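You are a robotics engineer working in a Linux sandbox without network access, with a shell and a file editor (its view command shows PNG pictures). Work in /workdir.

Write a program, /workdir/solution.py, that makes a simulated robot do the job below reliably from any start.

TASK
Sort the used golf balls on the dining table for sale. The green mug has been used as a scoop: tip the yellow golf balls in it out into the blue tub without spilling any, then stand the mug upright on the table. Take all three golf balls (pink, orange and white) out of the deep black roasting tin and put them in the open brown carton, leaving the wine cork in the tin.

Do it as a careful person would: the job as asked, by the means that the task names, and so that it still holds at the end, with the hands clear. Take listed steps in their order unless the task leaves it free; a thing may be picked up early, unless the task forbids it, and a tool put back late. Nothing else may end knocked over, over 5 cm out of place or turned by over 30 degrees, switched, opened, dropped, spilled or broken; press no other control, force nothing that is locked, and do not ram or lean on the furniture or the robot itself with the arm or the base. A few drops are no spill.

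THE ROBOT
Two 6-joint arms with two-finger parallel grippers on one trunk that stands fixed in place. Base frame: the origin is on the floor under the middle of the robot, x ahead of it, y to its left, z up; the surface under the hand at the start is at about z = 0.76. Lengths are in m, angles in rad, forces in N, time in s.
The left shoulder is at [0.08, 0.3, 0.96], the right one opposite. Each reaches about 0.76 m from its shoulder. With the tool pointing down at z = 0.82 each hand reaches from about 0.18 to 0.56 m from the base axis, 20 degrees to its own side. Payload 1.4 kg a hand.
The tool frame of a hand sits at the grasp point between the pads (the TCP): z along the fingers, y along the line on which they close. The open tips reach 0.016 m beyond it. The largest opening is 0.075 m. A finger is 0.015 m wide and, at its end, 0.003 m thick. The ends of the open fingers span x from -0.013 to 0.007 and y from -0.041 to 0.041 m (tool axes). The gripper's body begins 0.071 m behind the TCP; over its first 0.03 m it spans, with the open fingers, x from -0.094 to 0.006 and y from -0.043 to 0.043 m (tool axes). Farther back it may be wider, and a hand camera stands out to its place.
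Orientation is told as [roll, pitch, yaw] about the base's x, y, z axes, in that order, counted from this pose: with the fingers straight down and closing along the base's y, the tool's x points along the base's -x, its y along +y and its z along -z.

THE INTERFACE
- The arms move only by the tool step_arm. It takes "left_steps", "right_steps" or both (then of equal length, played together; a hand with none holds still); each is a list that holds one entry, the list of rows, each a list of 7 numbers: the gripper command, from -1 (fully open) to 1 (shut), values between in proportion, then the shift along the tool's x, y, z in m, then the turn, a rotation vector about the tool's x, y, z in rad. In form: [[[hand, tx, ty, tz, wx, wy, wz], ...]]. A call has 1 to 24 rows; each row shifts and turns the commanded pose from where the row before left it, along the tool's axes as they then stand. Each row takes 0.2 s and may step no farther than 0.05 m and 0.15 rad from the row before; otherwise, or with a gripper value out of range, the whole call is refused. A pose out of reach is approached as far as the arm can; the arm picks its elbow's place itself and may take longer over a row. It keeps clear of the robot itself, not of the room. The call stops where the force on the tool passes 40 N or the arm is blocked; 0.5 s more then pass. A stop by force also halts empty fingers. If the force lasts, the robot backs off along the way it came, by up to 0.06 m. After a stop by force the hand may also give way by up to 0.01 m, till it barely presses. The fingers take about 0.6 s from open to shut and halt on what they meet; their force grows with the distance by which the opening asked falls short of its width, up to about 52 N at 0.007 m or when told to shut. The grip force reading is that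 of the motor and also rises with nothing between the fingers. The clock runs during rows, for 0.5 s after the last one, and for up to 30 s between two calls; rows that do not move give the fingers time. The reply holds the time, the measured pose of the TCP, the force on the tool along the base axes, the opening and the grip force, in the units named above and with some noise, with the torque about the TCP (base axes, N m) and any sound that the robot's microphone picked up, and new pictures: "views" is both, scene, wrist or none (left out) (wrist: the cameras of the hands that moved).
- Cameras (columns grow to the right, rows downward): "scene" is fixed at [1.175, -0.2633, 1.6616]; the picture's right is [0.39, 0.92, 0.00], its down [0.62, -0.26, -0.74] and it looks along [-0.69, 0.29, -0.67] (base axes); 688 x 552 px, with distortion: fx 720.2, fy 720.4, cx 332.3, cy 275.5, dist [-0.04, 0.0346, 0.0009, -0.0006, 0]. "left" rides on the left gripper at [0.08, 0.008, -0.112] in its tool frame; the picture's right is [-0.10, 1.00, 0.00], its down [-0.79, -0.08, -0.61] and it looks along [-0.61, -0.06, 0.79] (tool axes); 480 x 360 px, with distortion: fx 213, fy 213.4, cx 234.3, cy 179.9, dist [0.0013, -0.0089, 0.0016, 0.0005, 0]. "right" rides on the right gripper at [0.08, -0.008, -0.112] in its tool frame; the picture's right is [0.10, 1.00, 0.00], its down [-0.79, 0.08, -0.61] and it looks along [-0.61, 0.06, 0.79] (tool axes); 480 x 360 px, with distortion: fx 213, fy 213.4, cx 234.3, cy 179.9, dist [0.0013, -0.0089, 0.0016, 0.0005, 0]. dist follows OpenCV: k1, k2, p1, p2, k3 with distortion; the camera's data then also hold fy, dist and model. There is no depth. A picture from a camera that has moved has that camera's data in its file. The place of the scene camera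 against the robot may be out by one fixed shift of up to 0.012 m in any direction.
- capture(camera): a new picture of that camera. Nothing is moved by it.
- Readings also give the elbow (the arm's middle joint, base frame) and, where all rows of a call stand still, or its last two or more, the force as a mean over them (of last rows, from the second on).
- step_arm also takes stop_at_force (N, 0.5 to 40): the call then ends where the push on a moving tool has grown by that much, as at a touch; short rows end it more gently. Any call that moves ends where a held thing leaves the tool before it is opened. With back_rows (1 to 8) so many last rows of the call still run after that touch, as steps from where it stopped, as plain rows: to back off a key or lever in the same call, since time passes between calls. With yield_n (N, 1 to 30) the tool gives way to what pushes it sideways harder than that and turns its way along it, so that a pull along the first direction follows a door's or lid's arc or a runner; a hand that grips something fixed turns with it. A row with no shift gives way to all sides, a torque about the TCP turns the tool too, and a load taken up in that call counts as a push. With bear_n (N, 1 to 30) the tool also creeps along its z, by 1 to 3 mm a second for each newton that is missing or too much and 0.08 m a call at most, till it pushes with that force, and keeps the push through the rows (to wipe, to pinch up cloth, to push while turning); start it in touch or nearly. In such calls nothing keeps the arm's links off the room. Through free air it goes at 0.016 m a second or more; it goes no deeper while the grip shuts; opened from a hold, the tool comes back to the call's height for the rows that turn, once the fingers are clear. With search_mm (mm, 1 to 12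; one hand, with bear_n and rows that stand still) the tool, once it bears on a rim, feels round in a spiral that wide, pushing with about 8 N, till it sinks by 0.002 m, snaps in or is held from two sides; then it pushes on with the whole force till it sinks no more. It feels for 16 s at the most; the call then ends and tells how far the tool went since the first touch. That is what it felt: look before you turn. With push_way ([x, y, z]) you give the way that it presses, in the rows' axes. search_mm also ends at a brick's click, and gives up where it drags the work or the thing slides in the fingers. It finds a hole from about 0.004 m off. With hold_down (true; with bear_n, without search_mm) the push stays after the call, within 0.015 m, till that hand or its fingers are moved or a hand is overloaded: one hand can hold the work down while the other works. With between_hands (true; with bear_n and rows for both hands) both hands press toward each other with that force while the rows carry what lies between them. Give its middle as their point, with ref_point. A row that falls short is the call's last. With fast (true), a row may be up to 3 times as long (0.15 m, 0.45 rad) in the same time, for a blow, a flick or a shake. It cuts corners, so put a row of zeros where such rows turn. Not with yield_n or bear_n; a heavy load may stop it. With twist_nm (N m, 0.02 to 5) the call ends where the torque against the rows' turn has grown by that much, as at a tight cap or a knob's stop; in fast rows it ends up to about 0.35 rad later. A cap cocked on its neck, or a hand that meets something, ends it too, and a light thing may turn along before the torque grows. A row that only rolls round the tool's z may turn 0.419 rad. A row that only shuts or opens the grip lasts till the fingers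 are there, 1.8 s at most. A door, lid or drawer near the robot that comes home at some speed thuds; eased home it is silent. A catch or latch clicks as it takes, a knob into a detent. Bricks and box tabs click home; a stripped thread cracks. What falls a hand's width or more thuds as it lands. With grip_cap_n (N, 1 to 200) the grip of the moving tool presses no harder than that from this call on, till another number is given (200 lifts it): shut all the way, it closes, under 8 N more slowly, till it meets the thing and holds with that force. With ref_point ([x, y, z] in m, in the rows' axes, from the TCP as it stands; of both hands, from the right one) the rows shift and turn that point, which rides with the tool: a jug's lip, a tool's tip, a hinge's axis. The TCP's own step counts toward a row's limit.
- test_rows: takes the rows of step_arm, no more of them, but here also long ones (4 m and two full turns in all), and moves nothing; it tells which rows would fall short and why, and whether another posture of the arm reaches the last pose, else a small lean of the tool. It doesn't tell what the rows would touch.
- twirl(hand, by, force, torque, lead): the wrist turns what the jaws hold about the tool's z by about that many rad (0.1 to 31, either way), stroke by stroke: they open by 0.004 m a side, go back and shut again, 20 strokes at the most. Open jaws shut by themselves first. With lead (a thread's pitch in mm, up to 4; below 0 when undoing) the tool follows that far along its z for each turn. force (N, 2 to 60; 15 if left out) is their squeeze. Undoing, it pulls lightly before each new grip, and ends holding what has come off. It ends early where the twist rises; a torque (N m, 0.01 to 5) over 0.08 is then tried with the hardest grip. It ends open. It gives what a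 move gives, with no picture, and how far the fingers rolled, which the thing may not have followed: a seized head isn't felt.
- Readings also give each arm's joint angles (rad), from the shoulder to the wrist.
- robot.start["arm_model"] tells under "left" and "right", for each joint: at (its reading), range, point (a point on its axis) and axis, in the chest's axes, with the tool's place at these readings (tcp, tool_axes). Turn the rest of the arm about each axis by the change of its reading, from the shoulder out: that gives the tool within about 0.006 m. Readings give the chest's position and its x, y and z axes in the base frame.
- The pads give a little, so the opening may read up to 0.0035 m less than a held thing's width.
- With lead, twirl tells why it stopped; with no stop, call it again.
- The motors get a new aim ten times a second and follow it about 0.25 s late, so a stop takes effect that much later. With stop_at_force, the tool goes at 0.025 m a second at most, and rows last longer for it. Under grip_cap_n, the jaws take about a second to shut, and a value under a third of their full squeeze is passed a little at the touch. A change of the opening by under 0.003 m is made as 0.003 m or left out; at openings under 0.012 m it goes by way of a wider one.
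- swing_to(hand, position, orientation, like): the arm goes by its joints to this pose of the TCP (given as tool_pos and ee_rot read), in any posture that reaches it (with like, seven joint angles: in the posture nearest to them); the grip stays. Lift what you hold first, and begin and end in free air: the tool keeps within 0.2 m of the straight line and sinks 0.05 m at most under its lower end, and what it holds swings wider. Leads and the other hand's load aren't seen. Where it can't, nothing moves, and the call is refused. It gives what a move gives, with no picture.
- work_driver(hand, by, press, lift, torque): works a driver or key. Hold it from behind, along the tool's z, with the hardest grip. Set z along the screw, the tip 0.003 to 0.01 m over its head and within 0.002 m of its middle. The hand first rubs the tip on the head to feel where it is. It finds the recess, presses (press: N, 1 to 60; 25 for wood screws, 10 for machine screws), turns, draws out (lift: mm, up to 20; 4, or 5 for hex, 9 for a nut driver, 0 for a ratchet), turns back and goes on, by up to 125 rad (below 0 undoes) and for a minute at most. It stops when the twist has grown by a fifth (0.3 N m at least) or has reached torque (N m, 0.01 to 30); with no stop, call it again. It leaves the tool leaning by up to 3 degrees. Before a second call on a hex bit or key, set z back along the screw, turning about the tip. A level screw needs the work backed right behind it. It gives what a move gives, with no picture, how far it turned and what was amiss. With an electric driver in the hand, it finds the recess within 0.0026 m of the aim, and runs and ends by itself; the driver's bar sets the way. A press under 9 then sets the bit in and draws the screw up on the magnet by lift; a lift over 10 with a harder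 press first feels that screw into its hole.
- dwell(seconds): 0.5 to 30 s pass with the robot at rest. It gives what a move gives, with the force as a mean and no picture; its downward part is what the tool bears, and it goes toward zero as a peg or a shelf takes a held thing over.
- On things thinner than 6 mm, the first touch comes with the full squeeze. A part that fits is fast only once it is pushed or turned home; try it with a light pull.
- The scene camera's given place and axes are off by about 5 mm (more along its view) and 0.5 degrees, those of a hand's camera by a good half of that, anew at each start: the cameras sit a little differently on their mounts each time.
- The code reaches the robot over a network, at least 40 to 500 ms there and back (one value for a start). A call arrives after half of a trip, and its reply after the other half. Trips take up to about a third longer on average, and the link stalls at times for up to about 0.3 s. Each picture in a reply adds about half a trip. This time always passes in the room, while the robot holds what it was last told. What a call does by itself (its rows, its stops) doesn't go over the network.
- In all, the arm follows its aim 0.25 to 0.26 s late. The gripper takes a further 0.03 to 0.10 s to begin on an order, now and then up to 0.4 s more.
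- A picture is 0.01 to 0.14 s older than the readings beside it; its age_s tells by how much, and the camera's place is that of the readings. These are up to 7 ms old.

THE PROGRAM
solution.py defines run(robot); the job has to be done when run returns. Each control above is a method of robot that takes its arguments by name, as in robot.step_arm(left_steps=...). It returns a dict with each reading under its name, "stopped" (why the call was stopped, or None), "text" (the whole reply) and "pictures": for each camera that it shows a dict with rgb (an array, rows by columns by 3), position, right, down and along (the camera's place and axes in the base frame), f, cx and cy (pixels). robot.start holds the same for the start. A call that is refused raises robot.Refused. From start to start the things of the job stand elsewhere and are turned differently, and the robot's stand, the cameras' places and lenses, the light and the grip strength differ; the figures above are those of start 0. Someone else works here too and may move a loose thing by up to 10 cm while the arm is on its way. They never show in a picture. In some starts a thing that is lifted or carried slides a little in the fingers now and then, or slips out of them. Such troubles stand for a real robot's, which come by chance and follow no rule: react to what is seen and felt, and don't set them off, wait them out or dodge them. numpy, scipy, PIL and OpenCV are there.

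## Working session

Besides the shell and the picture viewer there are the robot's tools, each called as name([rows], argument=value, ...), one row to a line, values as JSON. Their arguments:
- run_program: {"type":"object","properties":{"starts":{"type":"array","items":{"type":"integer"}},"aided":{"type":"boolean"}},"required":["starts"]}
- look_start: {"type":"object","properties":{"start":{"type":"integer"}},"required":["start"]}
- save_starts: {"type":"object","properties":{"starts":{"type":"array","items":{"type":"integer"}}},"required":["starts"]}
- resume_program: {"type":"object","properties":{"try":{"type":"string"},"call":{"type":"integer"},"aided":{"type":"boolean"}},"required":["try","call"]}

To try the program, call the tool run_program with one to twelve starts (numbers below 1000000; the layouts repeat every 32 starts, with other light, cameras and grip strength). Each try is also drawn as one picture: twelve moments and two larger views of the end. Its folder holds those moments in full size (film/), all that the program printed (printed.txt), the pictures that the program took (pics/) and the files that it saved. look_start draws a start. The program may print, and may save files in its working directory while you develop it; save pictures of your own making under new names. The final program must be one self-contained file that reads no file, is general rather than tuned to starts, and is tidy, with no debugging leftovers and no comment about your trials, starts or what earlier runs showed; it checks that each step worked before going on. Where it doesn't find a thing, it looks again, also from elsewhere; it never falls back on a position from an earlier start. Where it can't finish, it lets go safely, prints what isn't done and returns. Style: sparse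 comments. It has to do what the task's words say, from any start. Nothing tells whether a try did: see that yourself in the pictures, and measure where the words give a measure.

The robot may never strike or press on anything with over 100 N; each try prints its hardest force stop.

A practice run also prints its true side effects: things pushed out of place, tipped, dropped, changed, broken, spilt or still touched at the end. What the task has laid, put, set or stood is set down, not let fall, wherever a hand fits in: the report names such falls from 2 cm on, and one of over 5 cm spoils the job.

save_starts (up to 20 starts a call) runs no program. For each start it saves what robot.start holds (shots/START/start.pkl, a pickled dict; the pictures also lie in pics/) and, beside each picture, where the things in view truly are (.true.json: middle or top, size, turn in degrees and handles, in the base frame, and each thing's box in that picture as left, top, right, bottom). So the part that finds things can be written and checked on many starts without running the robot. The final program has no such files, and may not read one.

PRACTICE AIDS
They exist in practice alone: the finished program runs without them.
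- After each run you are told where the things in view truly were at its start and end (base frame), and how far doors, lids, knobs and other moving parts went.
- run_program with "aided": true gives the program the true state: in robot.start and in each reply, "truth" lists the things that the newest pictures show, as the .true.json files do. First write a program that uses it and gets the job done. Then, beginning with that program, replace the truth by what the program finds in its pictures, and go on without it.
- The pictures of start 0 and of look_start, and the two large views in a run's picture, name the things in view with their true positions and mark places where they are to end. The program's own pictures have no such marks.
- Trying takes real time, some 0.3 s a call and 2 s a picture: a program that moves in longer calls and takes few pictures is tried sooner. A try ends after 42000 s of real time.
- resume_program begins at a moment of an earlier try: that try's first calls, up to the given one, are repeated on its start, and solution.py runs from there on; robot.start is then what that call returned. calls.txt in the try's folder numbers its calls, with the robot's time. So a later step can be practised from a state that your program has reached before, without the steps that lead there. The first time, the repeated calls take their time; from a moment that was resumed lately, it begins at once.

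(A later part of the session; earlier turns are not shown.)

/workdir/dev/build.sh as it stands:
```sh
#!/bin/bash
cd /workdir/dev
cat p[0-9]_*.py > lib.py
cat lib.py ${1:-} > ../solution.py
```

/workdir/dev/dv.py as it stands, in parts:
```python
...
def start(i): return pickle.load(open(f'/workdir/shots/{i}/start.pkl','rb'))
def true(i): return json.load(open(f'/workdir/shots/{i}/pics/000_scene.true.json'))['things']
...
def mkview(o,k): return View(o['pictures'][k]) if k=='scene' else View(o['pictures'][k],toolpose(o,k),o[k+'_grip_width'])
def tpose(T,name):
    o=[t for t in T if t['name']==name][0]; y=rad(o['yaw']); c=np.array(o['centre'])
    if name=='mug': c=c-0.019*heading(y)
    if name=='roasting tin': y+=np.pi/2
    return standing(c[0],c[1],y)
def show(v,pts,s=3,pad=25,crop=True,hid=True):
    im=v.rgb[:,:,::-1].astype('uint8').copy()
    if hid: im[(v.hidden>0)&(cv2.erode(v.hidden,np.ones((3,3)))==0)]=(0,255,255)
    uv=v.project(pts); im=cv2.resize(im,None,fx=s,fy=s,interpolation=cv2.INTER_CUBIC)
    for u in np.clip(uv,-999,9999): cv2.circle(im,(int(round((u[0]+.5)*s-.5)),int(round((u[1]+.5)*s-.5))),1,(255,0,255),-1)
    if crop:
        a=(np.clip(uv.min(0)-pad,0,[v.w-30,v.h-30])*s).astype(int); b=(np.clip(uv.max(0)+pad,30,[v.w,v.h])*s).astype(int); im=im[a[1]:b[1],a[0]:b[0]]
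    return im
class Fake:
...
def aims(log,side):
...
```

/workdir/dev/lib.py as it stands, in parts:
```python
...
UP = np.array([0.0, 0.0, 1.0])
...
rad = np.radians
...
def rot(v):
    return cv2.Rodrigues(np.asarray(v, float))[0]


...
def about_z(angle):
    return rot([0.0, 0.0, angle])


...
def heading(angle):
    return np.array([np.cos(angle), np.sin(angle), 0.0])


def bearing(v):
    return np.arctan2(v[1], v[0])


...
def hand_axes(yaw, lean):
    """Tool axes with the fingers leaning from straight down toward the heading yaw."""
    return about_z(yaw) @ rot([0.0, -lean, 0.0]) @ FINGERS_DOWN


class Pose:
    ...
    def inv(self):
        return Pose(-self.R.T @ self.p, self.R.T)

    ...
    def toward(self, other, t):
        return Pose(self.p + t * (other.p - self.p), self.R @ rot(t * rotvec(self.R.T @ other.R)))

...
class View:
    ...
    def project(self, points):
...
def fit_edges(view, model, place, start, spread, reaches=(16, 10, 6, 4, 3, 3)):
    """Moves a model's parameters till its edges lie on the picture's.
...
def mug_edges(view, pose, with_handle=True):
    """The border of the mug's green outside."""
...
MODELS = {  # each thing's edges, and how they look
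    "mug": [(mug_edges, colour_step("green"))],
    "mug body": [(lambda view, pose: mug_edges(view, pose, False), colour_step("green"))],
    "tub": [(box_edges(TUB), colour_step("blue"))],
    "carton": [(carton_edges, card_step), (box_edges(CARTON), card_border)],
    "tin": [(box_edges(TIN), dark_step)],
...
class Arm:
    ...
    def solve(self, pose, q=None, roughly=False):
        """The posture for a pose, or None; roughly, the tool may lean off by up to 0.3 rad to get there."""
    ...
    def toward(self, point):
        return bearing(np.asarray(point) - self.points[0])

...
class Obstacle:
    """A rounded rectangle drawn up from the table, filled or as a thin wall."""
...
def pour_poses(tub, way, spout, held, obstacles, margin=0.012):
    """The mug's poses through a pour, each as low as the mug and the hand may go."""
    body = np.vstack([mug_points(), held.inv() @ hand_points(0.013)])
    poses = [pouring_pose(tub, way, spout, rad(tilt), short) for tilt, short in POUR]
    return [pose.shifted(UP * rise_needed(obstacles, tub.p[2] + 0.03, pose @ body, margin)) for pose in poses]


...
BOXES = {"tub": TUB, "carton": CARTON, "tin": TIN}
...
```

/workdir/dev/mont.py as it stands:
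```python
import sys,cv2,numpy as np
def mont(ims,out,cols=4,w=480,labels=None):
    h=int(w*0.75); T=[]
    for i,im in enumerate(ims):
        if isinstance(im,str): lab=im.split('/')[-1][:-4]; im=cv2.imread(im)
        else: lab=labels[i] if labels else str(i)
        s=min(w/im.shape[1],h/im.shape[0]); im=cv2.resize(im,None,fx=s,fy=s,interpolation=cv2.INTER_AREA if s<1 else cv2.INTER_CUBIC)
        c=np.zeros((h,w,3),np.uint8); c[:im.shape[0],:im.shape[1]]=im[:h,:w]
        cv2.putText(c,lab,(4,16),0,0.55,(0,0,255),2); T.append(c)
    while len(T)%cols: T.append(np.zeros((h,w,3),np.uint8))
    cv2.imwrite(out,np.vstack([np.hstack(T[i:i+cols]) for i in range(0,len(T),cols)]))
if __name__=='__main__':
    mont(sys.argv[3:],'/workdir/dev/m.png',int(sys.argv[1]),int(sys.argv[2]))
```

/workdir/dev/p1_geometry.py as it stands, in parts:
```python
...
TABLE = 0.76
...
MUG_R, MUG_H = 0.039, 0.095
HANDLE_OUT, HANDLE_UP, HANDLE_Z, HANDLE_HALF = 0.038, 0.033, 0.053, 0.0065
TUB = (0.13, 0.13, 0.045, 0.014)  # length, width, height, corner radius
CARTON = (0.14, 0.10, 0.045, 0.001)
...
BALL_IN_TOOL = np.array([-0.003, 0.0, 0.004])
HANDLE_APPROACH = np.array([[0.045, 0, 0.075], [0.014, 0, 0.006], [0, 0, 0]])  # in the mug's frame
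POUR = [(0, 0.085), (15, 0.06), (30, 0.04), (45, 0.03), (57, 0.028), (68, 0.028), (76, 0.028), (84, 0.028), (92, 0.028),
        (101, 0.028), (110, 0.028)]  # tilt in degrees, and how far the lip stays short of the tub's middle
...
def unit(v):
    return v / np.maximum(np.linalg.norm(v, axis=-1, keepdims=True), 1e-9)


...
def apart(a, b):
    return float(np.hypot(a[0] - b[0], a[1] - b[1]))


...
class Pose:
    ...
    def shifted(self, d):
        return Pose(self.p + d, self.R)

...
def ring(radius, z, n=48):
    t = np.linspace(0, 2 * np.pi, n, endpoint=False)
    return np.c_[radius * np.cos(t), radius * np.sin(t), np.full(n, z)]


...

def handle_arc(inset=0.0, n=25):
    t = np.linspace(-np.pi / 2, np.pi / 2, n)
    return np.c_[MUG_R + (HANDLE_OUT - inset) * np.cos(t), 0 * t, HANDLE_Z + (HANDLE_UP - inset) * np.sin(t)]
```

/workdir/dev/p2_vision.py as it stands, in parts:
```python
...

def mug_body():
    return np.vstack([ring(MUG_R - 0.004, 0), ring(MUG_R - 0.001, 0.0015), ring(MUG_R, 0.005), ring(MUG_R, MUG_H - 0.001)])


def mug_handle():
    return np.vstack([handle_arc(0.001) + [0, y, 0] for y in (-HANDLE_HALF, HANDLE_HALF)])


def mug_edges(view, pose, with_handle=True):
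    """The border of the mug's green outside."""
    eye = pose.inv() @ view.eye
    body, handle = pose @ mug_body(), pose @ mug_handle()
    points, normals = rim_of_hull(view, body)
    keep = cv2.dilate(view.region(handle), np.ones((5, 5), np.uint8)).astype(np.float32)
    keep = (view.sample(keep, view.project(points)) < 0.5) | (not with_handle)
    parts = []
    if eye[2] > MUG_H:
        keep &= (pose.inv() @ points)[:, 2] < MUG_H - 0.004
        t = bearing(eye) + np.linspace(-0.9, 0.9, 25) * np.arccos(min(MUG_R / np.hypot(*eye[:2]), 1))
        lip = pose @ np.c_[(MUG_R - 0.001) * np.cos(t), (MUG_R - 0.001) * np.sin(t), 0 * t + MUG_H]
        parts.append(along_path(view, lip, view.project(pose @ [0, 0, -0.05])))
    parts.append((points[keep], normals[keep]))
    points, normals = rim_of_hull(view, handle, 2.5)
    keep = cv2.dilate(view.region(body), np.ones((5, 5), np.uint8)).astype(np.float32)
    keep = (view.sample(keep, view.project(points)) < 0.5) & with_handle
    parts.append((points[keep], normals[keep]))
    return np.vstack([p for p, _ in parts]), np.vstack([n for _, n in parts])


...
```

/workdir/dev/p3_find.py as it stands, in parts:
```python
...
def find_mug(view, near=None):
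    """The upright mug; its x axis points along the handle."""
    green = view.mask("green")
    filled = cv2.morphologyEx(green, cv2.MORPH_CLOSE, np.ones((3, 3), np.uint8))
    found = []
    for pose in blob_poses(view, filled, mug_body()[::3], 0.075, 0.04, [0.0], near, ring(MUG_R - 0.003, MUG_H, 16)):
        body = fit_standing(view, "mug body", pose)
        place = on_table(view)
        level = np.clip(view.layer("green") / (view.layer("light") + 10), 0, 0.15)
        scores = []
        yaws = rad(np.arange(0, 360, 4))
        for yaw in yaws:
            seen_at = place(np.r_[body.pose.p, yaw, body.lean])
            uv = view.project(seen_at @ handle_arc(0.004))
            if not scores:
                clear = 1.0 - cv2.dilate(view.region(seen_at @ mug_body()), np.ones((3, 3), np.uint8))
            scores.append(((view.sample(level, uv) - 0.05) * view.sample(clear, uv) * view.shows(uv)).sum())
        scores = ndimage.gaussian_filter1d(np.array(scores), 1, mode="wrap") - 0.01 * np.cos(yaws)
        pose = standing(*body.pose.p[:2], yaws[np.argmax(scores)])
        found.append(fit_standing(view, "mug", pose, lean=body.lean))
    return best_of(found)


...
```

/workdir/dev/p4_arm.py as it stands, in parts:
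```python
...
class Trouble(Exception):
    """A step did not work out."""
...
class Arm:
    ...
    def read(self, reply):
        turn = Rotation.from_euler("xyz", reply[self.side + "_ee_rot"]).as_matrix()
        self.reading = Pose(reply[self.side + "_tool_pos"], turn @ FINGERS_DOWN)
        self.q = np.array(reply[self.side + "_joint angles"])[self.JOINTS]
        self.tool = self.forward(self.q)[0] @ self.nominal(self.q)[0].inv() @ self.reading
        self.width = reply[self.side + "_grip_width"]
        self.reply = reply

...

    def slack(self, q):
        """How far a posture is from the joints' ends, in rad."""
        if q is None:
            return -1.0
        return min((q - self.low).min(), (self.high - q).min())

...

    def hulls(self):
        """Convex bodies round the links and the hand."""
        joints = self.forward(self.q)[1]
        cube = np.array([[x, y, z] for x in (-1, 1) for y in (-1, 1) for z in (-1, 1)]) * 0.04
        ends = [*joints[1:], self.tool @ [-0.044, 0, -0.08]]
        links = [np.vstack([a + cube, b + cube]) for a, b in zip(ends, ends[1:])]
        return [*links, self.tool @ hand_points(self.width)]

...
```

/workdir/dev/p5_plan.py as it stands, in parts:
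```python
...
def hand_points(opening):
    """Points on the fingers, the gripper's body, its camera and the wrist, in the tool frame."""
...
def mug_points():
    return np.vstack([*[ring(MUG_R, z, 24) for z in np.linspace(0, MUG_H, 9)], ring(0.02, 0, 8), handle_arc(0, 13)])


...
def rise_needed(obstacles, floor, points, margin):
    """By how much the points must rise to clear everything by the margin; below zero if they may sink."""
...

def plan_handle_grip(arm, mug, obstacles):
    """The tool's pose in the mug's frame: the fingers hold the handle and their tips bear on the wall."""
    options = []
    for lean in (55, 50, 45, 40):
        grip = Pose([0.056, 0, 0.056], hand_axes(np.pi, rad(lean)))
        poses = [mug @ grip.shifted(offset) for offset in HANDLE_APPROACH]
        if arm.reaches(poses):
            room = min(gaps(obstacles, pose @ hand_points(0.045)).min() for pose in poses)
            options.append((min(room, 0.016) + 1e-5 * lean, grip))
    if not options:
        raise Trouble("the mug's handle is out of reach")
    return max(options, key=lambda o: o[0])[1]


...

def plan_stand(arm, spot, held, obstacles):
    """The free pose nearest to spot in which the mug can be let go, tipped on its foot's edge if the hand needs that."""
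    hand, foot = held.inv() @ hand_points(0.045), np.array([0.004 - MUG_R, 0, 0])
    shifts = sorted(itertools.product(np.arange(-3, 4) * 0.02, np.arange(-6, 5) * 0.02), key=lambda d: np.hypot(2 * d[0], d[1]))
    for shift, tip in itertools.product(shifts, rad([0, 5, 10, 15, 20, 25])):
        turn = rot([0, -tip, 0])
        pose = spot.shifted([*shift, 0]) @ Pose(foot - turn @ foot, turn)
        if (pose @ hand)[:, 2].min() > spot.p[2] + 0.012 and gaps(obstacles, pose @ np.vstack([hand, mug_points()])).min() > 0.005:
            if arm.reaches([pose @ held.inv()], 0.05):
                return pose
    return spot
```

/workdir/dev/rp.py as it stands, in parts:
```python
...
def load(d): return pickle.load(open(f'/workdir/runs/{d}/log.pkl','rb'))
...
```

View /workdir/dev/m.png

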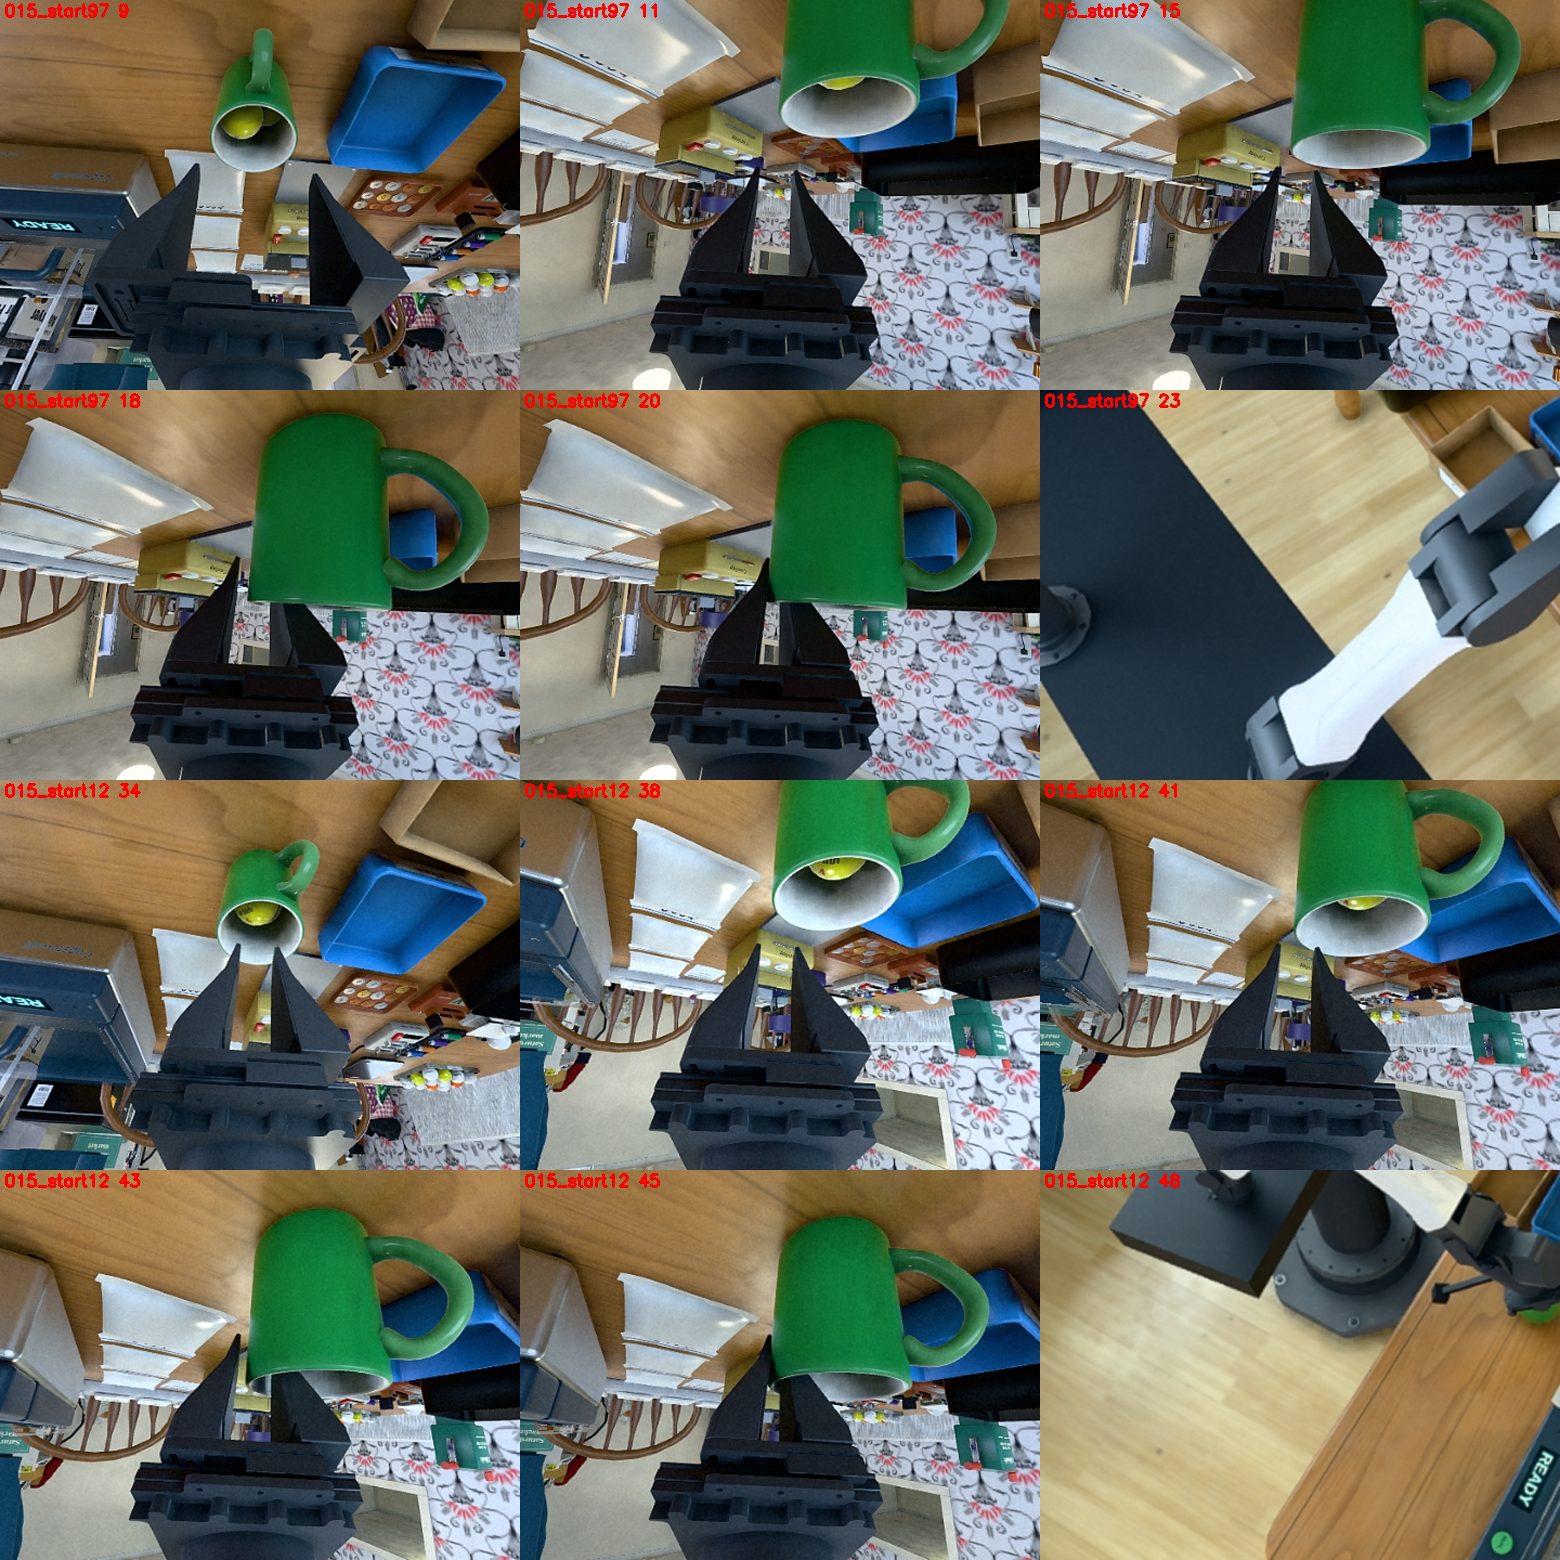

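```bash
cd /workdir/dev; ./build.sh; cat > t23.py <<'EOF'
from dv import *
def rim_grip(b,lean,z=0.078):
    return Pose(0.035*heading(b)+0.0035*heading(b+np.pi/2)+z*UP,hand_axes(b+np.pi/2,lean))
TR={'015_start97':[(140,45,.078),(140,45,.07)],'015_start12':[(120,45,.078),(140,35,.078)],'015_start114':[(140,45,.085),(100,45,.078)]}
def views():
    for d,trials in TR.items():
        log=pickle.load(open(f'/workdir/runs/{d}/log.pkl','rb')); last={}; k=0; prev=None
        for i,(n,kw,o) in enumerate(log):
            last={**last,**o}; o=last
            if n=='capture' and kw['camera']=='right':
                v=mkview(o,'right')
                if o['right_grip_width']<0.015:
                    b,l,z=trials[k]; k+=1
                    yield f'{d} {i} open',prev,rim_grip(rad(b),rad(l),z)
                    yield f'{d} {i} shut',v,rim_grip(rad(b),rad(l),z)
                prev=v
def describe(g):
    b=bearing(-g.R[:,1]); p=about_z(-b)@g.p; R=about_z(-b-np.pi/2)@g.R
    return 'b %.0f r %.1f h %.1f z %.1f lean %.1f roll %.1f'%(np.degrees(b),*(p*1e3),np.degrees(np.arctan2(R[0,2],-R[2,2])),np.degrees(np.arcsin(R[2,1])))
if __name__=='__main__':
    ims=[];labs=[]
    for name,v,grip in views():
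        held=grip.inv()
        place=lambda x: v.tool@Pose(x[:3],rot(x[3:]))@held
        x,met,seen=fit_edges(v,MODELS['mug'],place,np.zeros(6),[.01,.005,.01,.15,.15,.15],(24,16,10,6,4,3,3))
        print(name,describe(place(x).inv()@v.tool),'met %.2f seen %.2f'%(met,seen))
        if 'shut' in name: ims.append(show(v,mug_edges(v,place(x))[0],hid=True)); labs.append(name)
    mont(ims[:4],'m.png',2,760,labs)
EOF
python3 t23.py
```

```text
015_start97 20 open b 144 r 36.6 h 1.3 z 80.2 lean 44.1 roll -0.6 met 0.67 seen 0.93
015_start97 20 shut b 149 r 36.4 h -2.1 z 79.7 lean 43.5 roll -0.2 met 0.66 seen 0.87
015_start97 45 open b 144 r 38.7 h 1.9 z 74.3 lean 44.2 roll -1.1 met 0.65 seen 0.91
015_start97 45 shut b 145 r 34.8 h 0.1 z 74.1 lean 44.5 roll -0.6 met 0.63 seen 0.85
015_start12 24 open b 124 r 35.0 h 5.3 z 80.8 lean 45.7 roll -0.7 met 0.74 seen 0.93
015_start12 24 shut b 137 r 36.0 h -0.3 z 79.5 lean 41.1 roll -2.8 met 0.67 seen 0.88
015_start12 45 open b 144 r 34.7 h 2.5 z 77.7 lean 33.2 roll 0.1 met 0.74 seen 0.94
015_start12 45 shut b 150 r 37.1 h -1.4 z 77.7 lean 32.7 roll -0.5 met 0.71 seen 0.88
015_start114 19 open b 144 r 34.8 h 1.1 z 87.5 lean 43.9 roll -1.1 met 0.64 seen 0.94
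015_start114 19 shut b 140 r 36.5 h 5.1 z 87.1 lean 42.9 roll -1.5 met 0.59 seen 0.92
015_start114 47 open b 103 r 38.3 h 5.0 z 90.9 lean 51.4 roll -1.0 met 0.72 seen 0.78
015_start114 47 shut b 116 r 36.3 h 0.6 z 87.9 lean 47.3 roll -1.7 met 0.68 seen 0.91
```

View /workdir/dev/m.png

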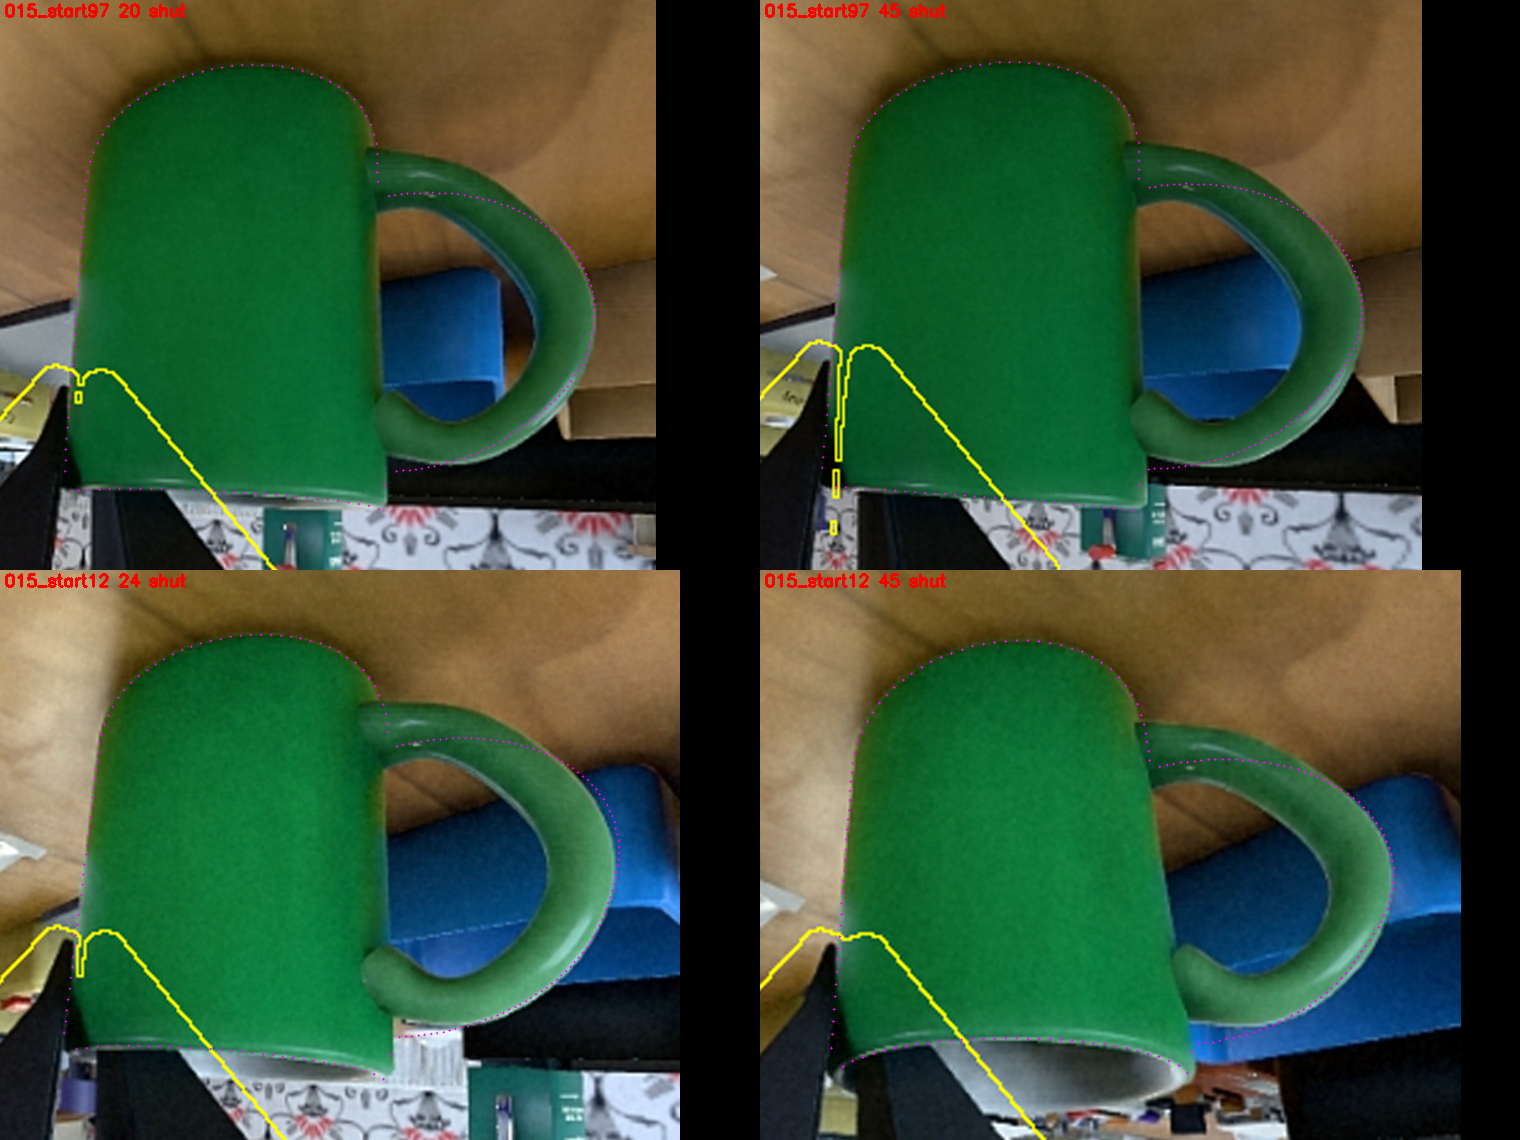

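```bash
cd /workdir/dev; cat > t24.py <<'EOF'
from t23 import *
ims=[]
for name,v,grip in list(views())[1::6][:2]:
    held=grip.inv(); place=lambda x: v.tool@Pose(x[:3],rot(x[3:]))@held
    x,met,seen=fit_edges(v,MODELS['mug'],place,np.zeros(6),[.01,.005,.01,.15,.15,.15],(24,16,10,6,4,3,3))
    X,Z=np.meshgrid(np.arange(25,90,.125)/1e3,np.arange(100,-5,-.125)/1e3)
    uv=v.project(place(x)@np.stack([X,0*X,Z],-1)).astype('float32')
    im=cv2.remap(v.rgb[:,:,::-1].astype('uint8'),uv[...,0],uv[...,1],cv2.INTER_CUBIC); im=(255*(im/255.)**.7).astype('uint8')
    for k in range(30,90,10): cv2.line(im,((k-25)*8,0),((k-25)*8,900),(0,0,255),1); cv2.putText(im,str(k),((k-25)*8,830),0,.5,(0,0,255))
    for k in range(0,100,10): cv2.line(im,(0,(100-k)*8),(800,(100-k)*8),(0,0,255),1); cv2.putText(im,str(k),(490,(100-k)*8),0,.5,(0,0,255))
    ims.append(im)
cv2.imwrite('m.png',np.hstack(ims))
EOF
python3 t24.py
```

```text
(no output)
```

View /workdir/dev/m.png

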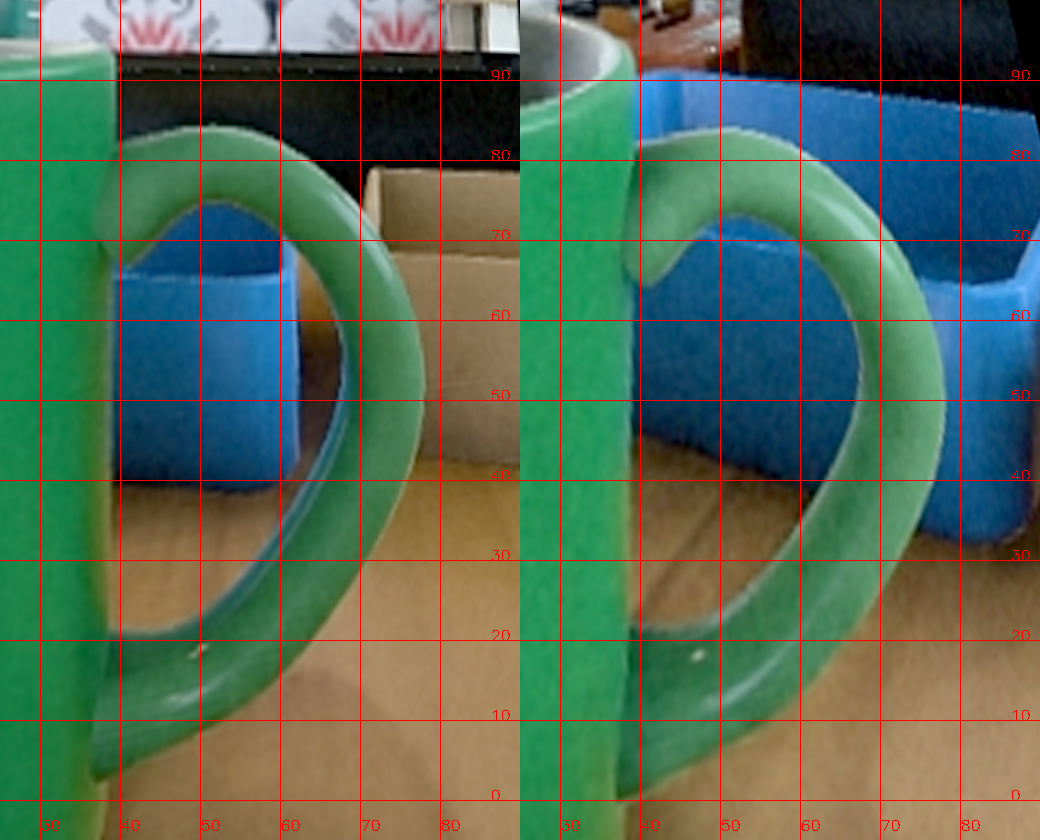

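save_starts(starts=[100,113,5003,5038,5073,5108,5143,5178,5213,5248,70001,70036,70071,70106,70141,400002,400037,400072,900007,900042])

```text
shots/100: start.pkl, pics/000_scene.true.json, pics/000_right.true.json, pics/000_left.true.json
shots/113: start.pkl, pics/000_scene.true.json, pics/000_right.true.json, pics/000_left.true.json
shots/5003: start.pkl, pics/000_scene.true.json, pics/000_right.true.json, pics/000_left.true.json
shots/5038: start.pkl, pics/000_scene.true.json, pics/000_right.true.json, pics/000_left.true.json
shots/5073: start.pkl, pics/000_scene.true.json, pics/000_right.true.json, pics/000_left.true.json
shots/5108: start.pkl, pics/000_scene.true.json, pics/000_right.true.json, pics/000_left.true.json
shots/5143: start.pkl, pics/000_scene.true.json, pics/000_right.true.json, pics/000_left.true.json
shots/5178: start.pkl, pics/000_scene.true.json, pics/000_right.true.json, pics/000_left.true.json
shots/5213: start.pkl, pics/000_scene.true.json, pics/000_right.true.json, pics/000_left.true.json
shots/5248: start.pkl, pics/000_scene.true.json, pics/000_right.true.json, pics/000_left.true.json
shots/70001: start.pkl, pics/000_scene.true.json, pics/000_right.true.json, pics/000_left.true.json
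shots/70036: start.pkl, pics/000_scene.true.json, pics/000_right.true.json, pics/000_left.true.json
shots/70071: start.pkl, pics/000_scene.true.json, pics/000_right.true.json, pics/000_left.true.json
shots/70106: start.pkl, pics/000_scene.true.json, pics/000_right.true.json, pics/000_left.true.json
shots/70141: start.pkl, pics/000_scene.true.json, pics/000_right.true.json, pics/000_left.true.json
shots/400002: start.pkl, pics/000_scene.true.json, pics/000_right.true.json, pics/000_left.true.json
shots/400037: start.pkl, pics/000_scene.true.json, pics/000_right.true.json, pics/000_left.true.json
shots/400072: start.pkl, pics/000_scene.true.json, pics/000_right.true.json, pics/000_left.true.json
shots/900007: start.pkl, pics/000_scene.true.json, pics/000_right.true.json, pics/000_left.true.json
shots/900042: start.pkl, pics/000_scene.true.json, pics/000_right.true.json, pics/000_left.true.json
```

```bash
cd /workdir/dev; cat > t25.py <<'EOF'
from dv import *
def rim_grip(b,lean,z=0.078):
    return Pose(0.0355*heading(b)+z*UP,hand_axes(b+np.pi/2,lean))
i=0
st=start(i); T=true(i); A=Arm(Fake(st),'right'); print(A.low,A.high)
P={k:tpose(T,n) for k,n in dict(mug='mug',tub='clean-ball tub',carton='sale carton',tin='roasting tin').items()}
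obs=[Obstacle(BOXES[k],P[k],k=='tub') for k in BOXES]; f=A.toward(P['tub'].p)
b=rad(140); held=rim_grip(b,rad(44)).inv()
for way,skew in ((75,25),(85,25)):
    poses=pour_poses(P['tub'],f+rad(way),b-rad(skew),held,obs); q=None
    for p in poses:
        q=A.solve(p@held.inv(),q,True); print(p.p,(p@held.inv()).p,q)
EOF
python3 t25.py
```

```text
[-2.5831 -1.5359  0.35   -1.5359  0.0349 -2.0595] [3.0194 2.0595 3.0543 1.5359 3.1067 2.0595]
[ 0.6096 -0.0902  0.8132] [ 0.6336 -0.1163  0.8912] [ 0.2432  0.9086  1.0004  0.5272  1.2307 -0.3747]
[ 0.6091 -0.0885  0.8229] [ 0.6267 -0.0943  0.9066] [ 0.3629  0.905   0.9273  0.6187  1.508  -0.4532]
[ 0.6088 -0.0876  0.8283] [ 0.6197 -0.0724  0.9119] [ 0.4804  0.9589  0.828   0.6882  1.784  -0.5256]
[ 0.6098 -0.0909  0.8295] [ 0.6143 -0.0555  0.9074] [ 0.5789  1.0559  0.7236  0.725   2.0466 -0.6076]
[ 0.6111 -0.0948  0.8346] [ 0.6109 -0.0447  0.904 ] [ 0.6426  1.1596  0.611   0.7536  2.2459 -0.6861]
[ 0.6116 -0.0965  0.838 ] [ 0.6076 -0.0346  0.8971] [ 0.6924  1.2809  0.4856  0.7649  2.4216 -0.7731]
[ 0.6113 -0.0955  0.8428] [ 0.605  -0.0263  0.8929] [ 0.7244  1.3919  0.3539  0.7731  2.5446 -0.8556]
[ 0.6104 -0.0926  0.8502] [ 0.6022 -0.0173  0.8904] [ 0.7526  1.4428  0.35    0.6732  2.6602 -0.9793]
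[ 0.6089 -0.0879  0.8668] [ 0.5992 -0.008   0.8963] [ 0.7764  1.4813  0.35    0.542   2.7709 -1.1468]
[ 0.6065 -0.0805  0.9002] [0.5957 0.0029 0.9169] [ 0.7975  1.5058  0.35    0.3413  2.8873 -1.4104]
[ 0.6035 -0.071   0.9322] [0.5922 0.0138 0.9358] [ 0.8131  1.4846  0.508  -0.1825  2.9689 -1.8847]
[ 0.6295 -0.0818  0.8168] [ 0.6578 -0.1034  0.8948] [ 0.2336  1.2362  0.35    0.9004  1.1168 -0.5273]
[ 0.6287 -0.0803  0.8268] [ 0.6471 -0.083   0.9105] [ 0.3449  1.1142  0.5103  0.8505  1.3868 -0.6044]
[ 0.6283 -0.0794  0.8355] [ 0.6364 -0.0626  0.9191] [ 0.4592  1.0471  0.6348  0.7754  1.6618 -0.6787]
[ 0.6299 -0.0825  0.8345] [ 0.6281 -0.0468  0.9124] [ 0.5591  1.0363  0.7505  0.6564  1.927  -0.7712]
[ 0.6318 -0.0862  0.8355] [ 0.6229 -0.0368  0.905 ] [ 0.6259  1.0621  0.813   0.5491  2.1285 -0.8657]
[ 0.6326 -0.0878  0.8393] [ 0.618  -0.0274  0.8983] [ 0.6792  1.1066  0.8491  0.4359  2.3049 -0.9743]
[ 0.6321 -0.0868  0.8455] [ 0.6139 -0.0197  0.8956] [ 0.714   1.1455  0.8669  0.3371  2.4268 -1.0745]
[ 0.6307 -0.0841  0.851 ] [ 0.6096 -0.0114  0.8912] [ 0.7448  1.192   0.8881  0.2006  2.5409 -1.2039]
[ 0.6284 -0.0797  0.8637] [ 0.605  -0.0027  0.8931] [ 0.7712  1.2341  0.9073  0.0302  2.6438 -1.3765]
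[ 0.6248 -0.0728  0.8984] [0.5997 0.0074 0.9151] [ 0.7951  1.2485  0.9412 -0.2197  2.7366 -1.6518]
[ 0.6202 -0.0641  0.9298] [0.5944 0.0176 0.9333] [ 0.8125  1.3003  0.9528 -0.5888  2.7894 -2.0335]
```

```bash
cd /workdir/dev; python3 - <<'EOF'
from dv import *
import os
for s in sorted(map(int,os.listdir('../shots'))):
    if s<32: continue
    T=true(s)
    try: m=tpose(T,'mug')
    except: print(s,'no mug'); continue
    print(s,s%32,m.p[:2],[(round(t['centre'][2]-TABLE,3),round(np.degrees(bearing(m.inv()@np.array(t['centre']))))) for t in T if 'golf' in t['name'] and apart(t['centre'],m.p)<.04],end=' ;; ')
EOF
python3 - <<'EOF'
import re
def sub(f,a,b):
    s=open(f).read(); assert a in s,(f,a); open(f,'w').write(s.replace(a,b,1))
sub('p1_geometry.py','''HANDLE_OUT, HANDLE_UP, HANDLE_Z, HANDLE_HALF = 0.038, 0.033, 0.053, 0.0065
''','''HANDLE = 0.001 * np.array([(x, 0, z) for x, z in [(41, 13), (48, 15), (56, 20), (63, 28), (69, 39), (72.5, 51), (71.5, 62),
                                                  (67, 71), (60, 77), (52, 79), (43, 76)]])  # its middle line
''')
sub('p1_geometry.py','''HANDLE_APPROACH = np.array([[0.045, 0, 0.075], [0.014, 0, 0.006], [0, 0, 0]])  # in the mug's frame
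''','''PINCH_Z, PINCH_OPENING = 0.075, 0.023  # the grip on the mug's wall: its height, and the opening to and from it
''')
s=open('p1_geometry.py').read(); s=s[:s.index('def handle_arc')]+'''def mug_body():
    return np.vstack([ring(MUG_R - 0.004, 0), ring(MUG_R - 0.001, 0.0015), ring(MUG_R, 0.005), ring(MUG_R, MUG_H - 0.001)])


def mug_handle():
    around = unit(np.array([d for d in itertools.product((-1, 0, 1), repeat=3) if any(d)])) * [0.0045, 0.0065, 0.0045]
    return (HANDLE[:, None] + around).reshape(-1, 3)


'''; open('p1_geometry.py','w').write(s)
s=open('p2_vision.py').read(); s=s[:s.index('def mug_body')]+s[s.index('def mug_edges'):]; open('p2_vision.py','w').write(s)
sub('p3_find.py','seen_at @ handle_arc(0.004)','seen_at @ np.vstack([HANDLE, (HANDLE[1:] + HANDLE[:-1]) / 2])')
sub('p5_plan.py','ring(0.02, 0, 8), handle_arc(0, 13)]','ring(0.02, 0, 8), mug_handle()[::3]]')
s=open('p5_plan.py').read(); s=s[:s.index('def plan_handle_grip')]+'''def rim_grip(side):
    """The tool's pose in the mug's frame with one finger inside the wall and one outside, side from the handle."""
    return Pose((MUG_R - 0.0035) * heading(side) + PINCH_Z * UP, hand_axes(side + np.pi / 2, rad(47)))


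def pouring_pose(aim, way, spout, tilt, short):
    """The mug tilted toward the heading way, over the spot of its rim that lies spout from the handle's opposite."""
    R = rot(tilt * heading(way + np.pi / 2)) @ about_z(way - spout + np.pi)
    lip = np.array([-MUG_R * np.cos(spout), -MUG_R * np.sin(spout), MUG_H])
    return Pose(aim - short * heading(way) - R @ lip, R)


def pour_poses(arm, tub, manner, held, obstacles, margin=0.012):
    """The mug's poses through a pour, each as low as the mug and the hand may go."""
    swing, skew, nearer = manner
    facing = arm.toward(tub.p)
    aim, spout = tub.p - nearer * heading(facing), bearing(held.inv().p) - skew
    body = np.vstack([mug_points(), held.inv() @ hand_points(0.009)])
    poses = [pouring_pose(aim, facing + rad(60) + swing * min(tilt / 68, 1), spout, rad(tilt), short) for tilt, short in POUR]
    return [pose.shifted(UP * rise_needed(obstacles, tub.p[2] + 0.008, pose @ body, margin)) for pose in poses]


def plan_pour(arm, tub, held, obstacles):
    """The manner in which the arm can pour from the least height.

    That is: how far the mug swings round the tub as it tilts, by how much the lip is off the grip's opposite,
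    and how much nearer to the arm than the tub's middle it aims.
    """
    for nearer in (0.0, 0.012, 0.024):
        options = []
        for swing, skew in itertools.product(rad(np.arange(0, 61, 10)), rad([15, 25, 35, 45, 55])):
            poses = pour_poses(arm, tub, (swing, skew, nearer), held, obstacles)
            slacks = arm.slacks([pose @ held.inv() for pose in poses])
            if min(slacks[:-1]) > 0.2 - 6 * nearer:
                height = np.mean([pose.p[2] for pose in poses[6:9]])
                ease = 0.1 * min(*slacks[:-1], 0.3) + 0.008 * (slacks[-1] > 0.08)
                options.append((height - ease + 0.004 * swing + 0.01 * skew, swing, skew, nearer))
        if options:
            return min(options)[1:]
    raise Trouble("the tub is out of reach")


'''+s[s.index('def plan_stand'):]; open('p5_plan.py','w').write(s)
s=open('p4_arm.py').read(); s=s[:s.index('    def slack(')]+'''    def slacks(self, poses):
        """How far the joints stay from their ends along a path, in rad; -1 from where it is out of reach."""
        q, slacks = None, np.full(len(poses), -1.0)
        for i, pose in enumerate(poses):
            q = self.solve(pose, q)
            if q is None:
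                break
            slacks[i] = min((q - self.low).min(), (self.high - q).min())
        return slacks

    def reaches(self, poses, slack=0.12):
        return self.slacks(poses).min() >= slack

'''+s[s.index('    def hulls('):]; open('p4_arm.py','w').write(s)
EOF
./build.sh; cat > t26.py <<'EOF'
from dv import *
import time
for i in range(32):
    st=start(i); T=true(i); A=Arm(Fake(st),'right')
    P={}
    for k,n in dict(mug='mug',tub='clean-ball tub',carton='sale carton',tin='roasting tin').items():
        try: P[k]=tpose(T,n)
        except IndexError: pass
    obs=[Obstacle(BOXES[k],P[k],k=='tub') for k in BOXES if k in P]
    g=rim_grip(rad(140)); held=Pose(g.p,hand_axes(rad(230),rad(45))).inv(); t=time.time()
    try: m=plan_pour(A,P['tub'],held,obs)
    except Trouble as e: print(i,P['tub'].p[:2],e); continue
    poses=pour_poses(A,P['tub'],m,held,obs); sl=A.slacks([p@held.inv() for p in poses])
    print(i,P['tub'].p[:2],'swing %.0f skew %.0f near %.3f'%(np.degrees(m[0]),np.degrees(m[1]),m[2]),'slack %.2f/%.2f'%(sl[:-1].min(),sl[-1]),'low',[int(((p@mug_points())[:,2].min()-TABLE)*1e3) for p in poses],'%.1fs'%(time.time()-t))
EOF
python3 t26.py
```

```text
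100 4 [ 0.55  -0.238] [(0.028, -98), (0.062, 74)] ;; 113 17 [ 0.543 -0.191] [(0.028, -98), (0.062, 70)] ;; 5003 11 [ 0.5989 -0.2003] [(0.028, -100), (0.062, 73)] ;; 5038 14 [ 0.515  -0.3093] [(0.028, -100), (0.062, 73)] ;; 5073 17 [ 0.543 -0.191] [(0.028, -98), (0.062, 70)] ;; 5108 20 [ 0.559 -0.229] [(0.028, -99), (0.062, 74)] ;; 5143 23 [ 0.575  -0.2613] [(0.028, -97), (0.062, 72)] ;; 5178 26 [ 0.5209 -0.3543] [(0.062, 72)] ;; 5213 29 [ 0.5589 -0.17  ] [(0.028, -101), (0.062, 72)] ;; 5248 0 [ 0.541 -0.235] [(0.028, -99), (0.062, 73)] ;; 70001 17 [ 0.543 -0.191] [(0.062, 70)] ;; 70036 20 [ 0.559 -0.229] [(0.028, -99), (0.062, 74)] ;; 70071 23 [ 0.575  -0.2613] [(0.062, 72)] ;; 70106 26 [ 0.5209 -0.3543] [(0.028, -97), (0.062, 72)] ;; 70141 29 [ 0.5589 -0.17  ] [(0.062, 72)] ;; 400002 2 [ 0.605  -0.2487] [(0.062, 72)] ;; 400037 5 [ 0.549  -0.2487] [(0.028, -101), (0.062, 74)] ;; 400072 8 [ 0.578  -0.2003] [(0.062, 71)] ;; 900007 7 [ 0.542  -0.2053] [(0.062, 75)] ;; 900042 10 [ 0.597  -0.2313] [(0.062, 73)] ;; 0 [0.572 0.028] swing 30 skew 25 near 0.000 slack 0.33/0.02 low [20, 34, 43, 43, 42, 44, 47, 52, 55, 62, 82] 0.4s
1 [ 0.58  -0.174] swing 20 skew 25 near 0.000 slack 0.28/0.09 low [20, 20, 29, 29, 30, 37, 42, 50, 55, 57, 72] 0.4s
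2 [ 0.619 -0.077] swing 30 skew 35 near 0.000 slack 0.31/0.14 low [20, 20, 31, 32, 35, 40, 45, 51, 54, 59, 74] 0.4s
3 [ 0.603 -0.043] swing 30 skew 35 near 0.000 slack 0.33/0.14 low [20, 20, 31, 31, 35, 40, 45, 51, 55, 59, 74] 0.4s
4 [ 0.556 -0.112] swing 20 skew 25 near 0.000 slack 0.28/0.09 low [20, 26, 31, 29, 30, 36, 42, 50, 55, 57, 72] 0.4s
5 [0.584 0.012] swing 30 skew 25 near 0.000 slack 0.33/0.02 low [20, 20, 32, 34, 36, 41, 45, 51, 55, 60, 81] 0.4s
6 [ 0.555 -0.135] swing 20 skew 35 near 0.000 slack 0.31/0.19 low [26, 20, 30, 29, 30, 37, 42, 50, 55, 59, 74] 0.4s
7 [0.575 0.056] swing 20 skew 15 near 0.000 slack 0.29/-1.00 low [20, 25, 34, 35, 36, 40, 45, 51, 53, 79, 98] 0.4s
8 [0.586 0.047] swing 20 skew 15 near 0.000 slack 0.29/-1.00 low [20, 24, 30, 30, 32, 39, 47, 52, 54, 55, 80] 0.4s
9 [ 0.6   -0.017] swing 20 skew 25 near 0.000 slack 0.31/0.07 low [20, 20, 32, 31, 34, 38, 44, 51, 55, 61, 82] 0.4s
10 [0.638 0.027] swing 30 skew 15 near 0.024 slack 0.24/-1.00 low [20, 20, 20, 24, 29, 37, 43, 48, 49, 50, 75] 1.0s
11 [ 0.602 -0.066] swing 30 skew 35 near 0.000 slack 0.43/0.14 low [20, 24, 30, 29, 30, 38, 43, 50, 55, 59, 74] 0.4s
12 [ 0.573 -0.111] swing 20 skew 25 near 0.000 slack 0.29/0.09 low [20, 20, 30, 30, 32, 38, 44, 50, 55, 57, 72] 0.4s
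13 [ 0.537 -0.144] swing 20 skew 35 near 0.000 slack 0.30/0.18 low [20, 20, 30, 29, 30, 38, 43, 50, 55, 59, 74] 0.4s
14 [ 0.531 -0.14 ] swing 20 skew 35 near 0.000 slack 0.30/0.18 low [20, 20, 30, 29, 30, 37, 43, 50, 55, 59, 74] 0.4s
15 [ 0.595 -0.151] swing 20 skew 25 near 0.000 slack 0.29/0.08 low [26, 25, 31, 29, 30, 36, 42, 50, 55, 57, 72] 0.4s
16 [0.567 0.023] swing 30 skew 35 near 0.000 slack 0.30/0.14 low [20, 20, 33, 36, 38, 42, 46, 52, 55, 59, 73] 0.4s
17 [ 0.549 -0.037] swing 20 skew 25 near 0.000 slack 0.29/0.08 low [20, 20, 29, 29, 30, 38, 43, 50, 55, 57, 72] 0.4s
18 [ 0.574 -0.033] swing 20 skew 35 near 0.000 slack 0.32/0.21 low [20, 20, 33, 34, 35, 40, 45, 51, 55, 59, 74] 0.4s
19 [ 0.585 -0.108] swing 20 skew 25 near 0.000 slack 0.29/0.08 low [20, 20, 30, 29, 30, 37, 42, 50, 55, 57, 72] 0.4s
20 [ 0.564 -0.06 ] swing 20 skew 25 near 0.000 slack 0.29/0.08 low [20, 20, 30, 30, 31, 38, 44, 50, 55, 57, 72] 0.4s
21 [ 0.593 -0.145] swing 20 skew 25 near 0.000 slack 0.29/0.08 low [20, 24, 31, 29, 30, 36, 42, 50, 55, 57, 72] 0.4s
22 [0.597 0.019] swing 20 skew 15 near 0.000 slack 0.29/-1.00 low [20, 29, 32, 32, 34, 40, 48, 54, 54, 55, 80] 0.4s
23 [ 0.572 -0.091] swing 20 skew 25 near 0.000 slack 0.29/0.08 low [20, 20, 29, 29, 30, 37, 42, 50, 55, 57, 72] 0.4s
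24 [0.603 0.006] swing 20 skew 15 near 0.000 slack 0.29/-1.00 low [20, 20, 32, 31, 34, 39, 45, 52, 54, 55, 78] 0.4s
25 [ 0.574 -0.069] swing 20 skew 25 near 0.000 slack 0.30/0.08 low [20, 20, 30, 30, 32, 38, 44, 50, 55, 57, 72] 0.4s
26 [ 0.564 -0.097] swing 20 skew 35 near 0.000 slack 0.31/0.20 low [20, 20, 30, 30, 33, 38, 44, 50, 58, 78, 97] 0.4s
27 [ 0.596 -0.003] swing 20 skew 25 near 0.000 slack 0.31/0.07 low [20, 20, 29, 30, 31, 38, 44, 50, 55, 57, 72] 0.4s
28 [ 0.608 -0.02 ] swing 20 skew 25 near 0.000 slack 0.30/0.07 low [20, 20, 31, 30, 34, 38, 44, 51, 55, 57, 72] 0.4s
29 [0.553 0.035] swing 30 skew 35 near 0.000 slack 0.41/0.14 low [20, 20, 31, 30, 35, 40, 45, 51, 55, 59, 74] 0.4s
30 [ 0.567 -0.087] swing 20 skew 25 near 0.000 slack 0.29/0.09 low [20, 20, 29, 30, 31, 38, 43, 50, 55, 57, 72] 0.4s
31 [0.582 0.069] swing 30 skew 15 near 0.000 slack 0.24/-1.00 low [20, 20, 32, 34, 36, 41, 45, 51, 53, 54, 70] 0.4s
```

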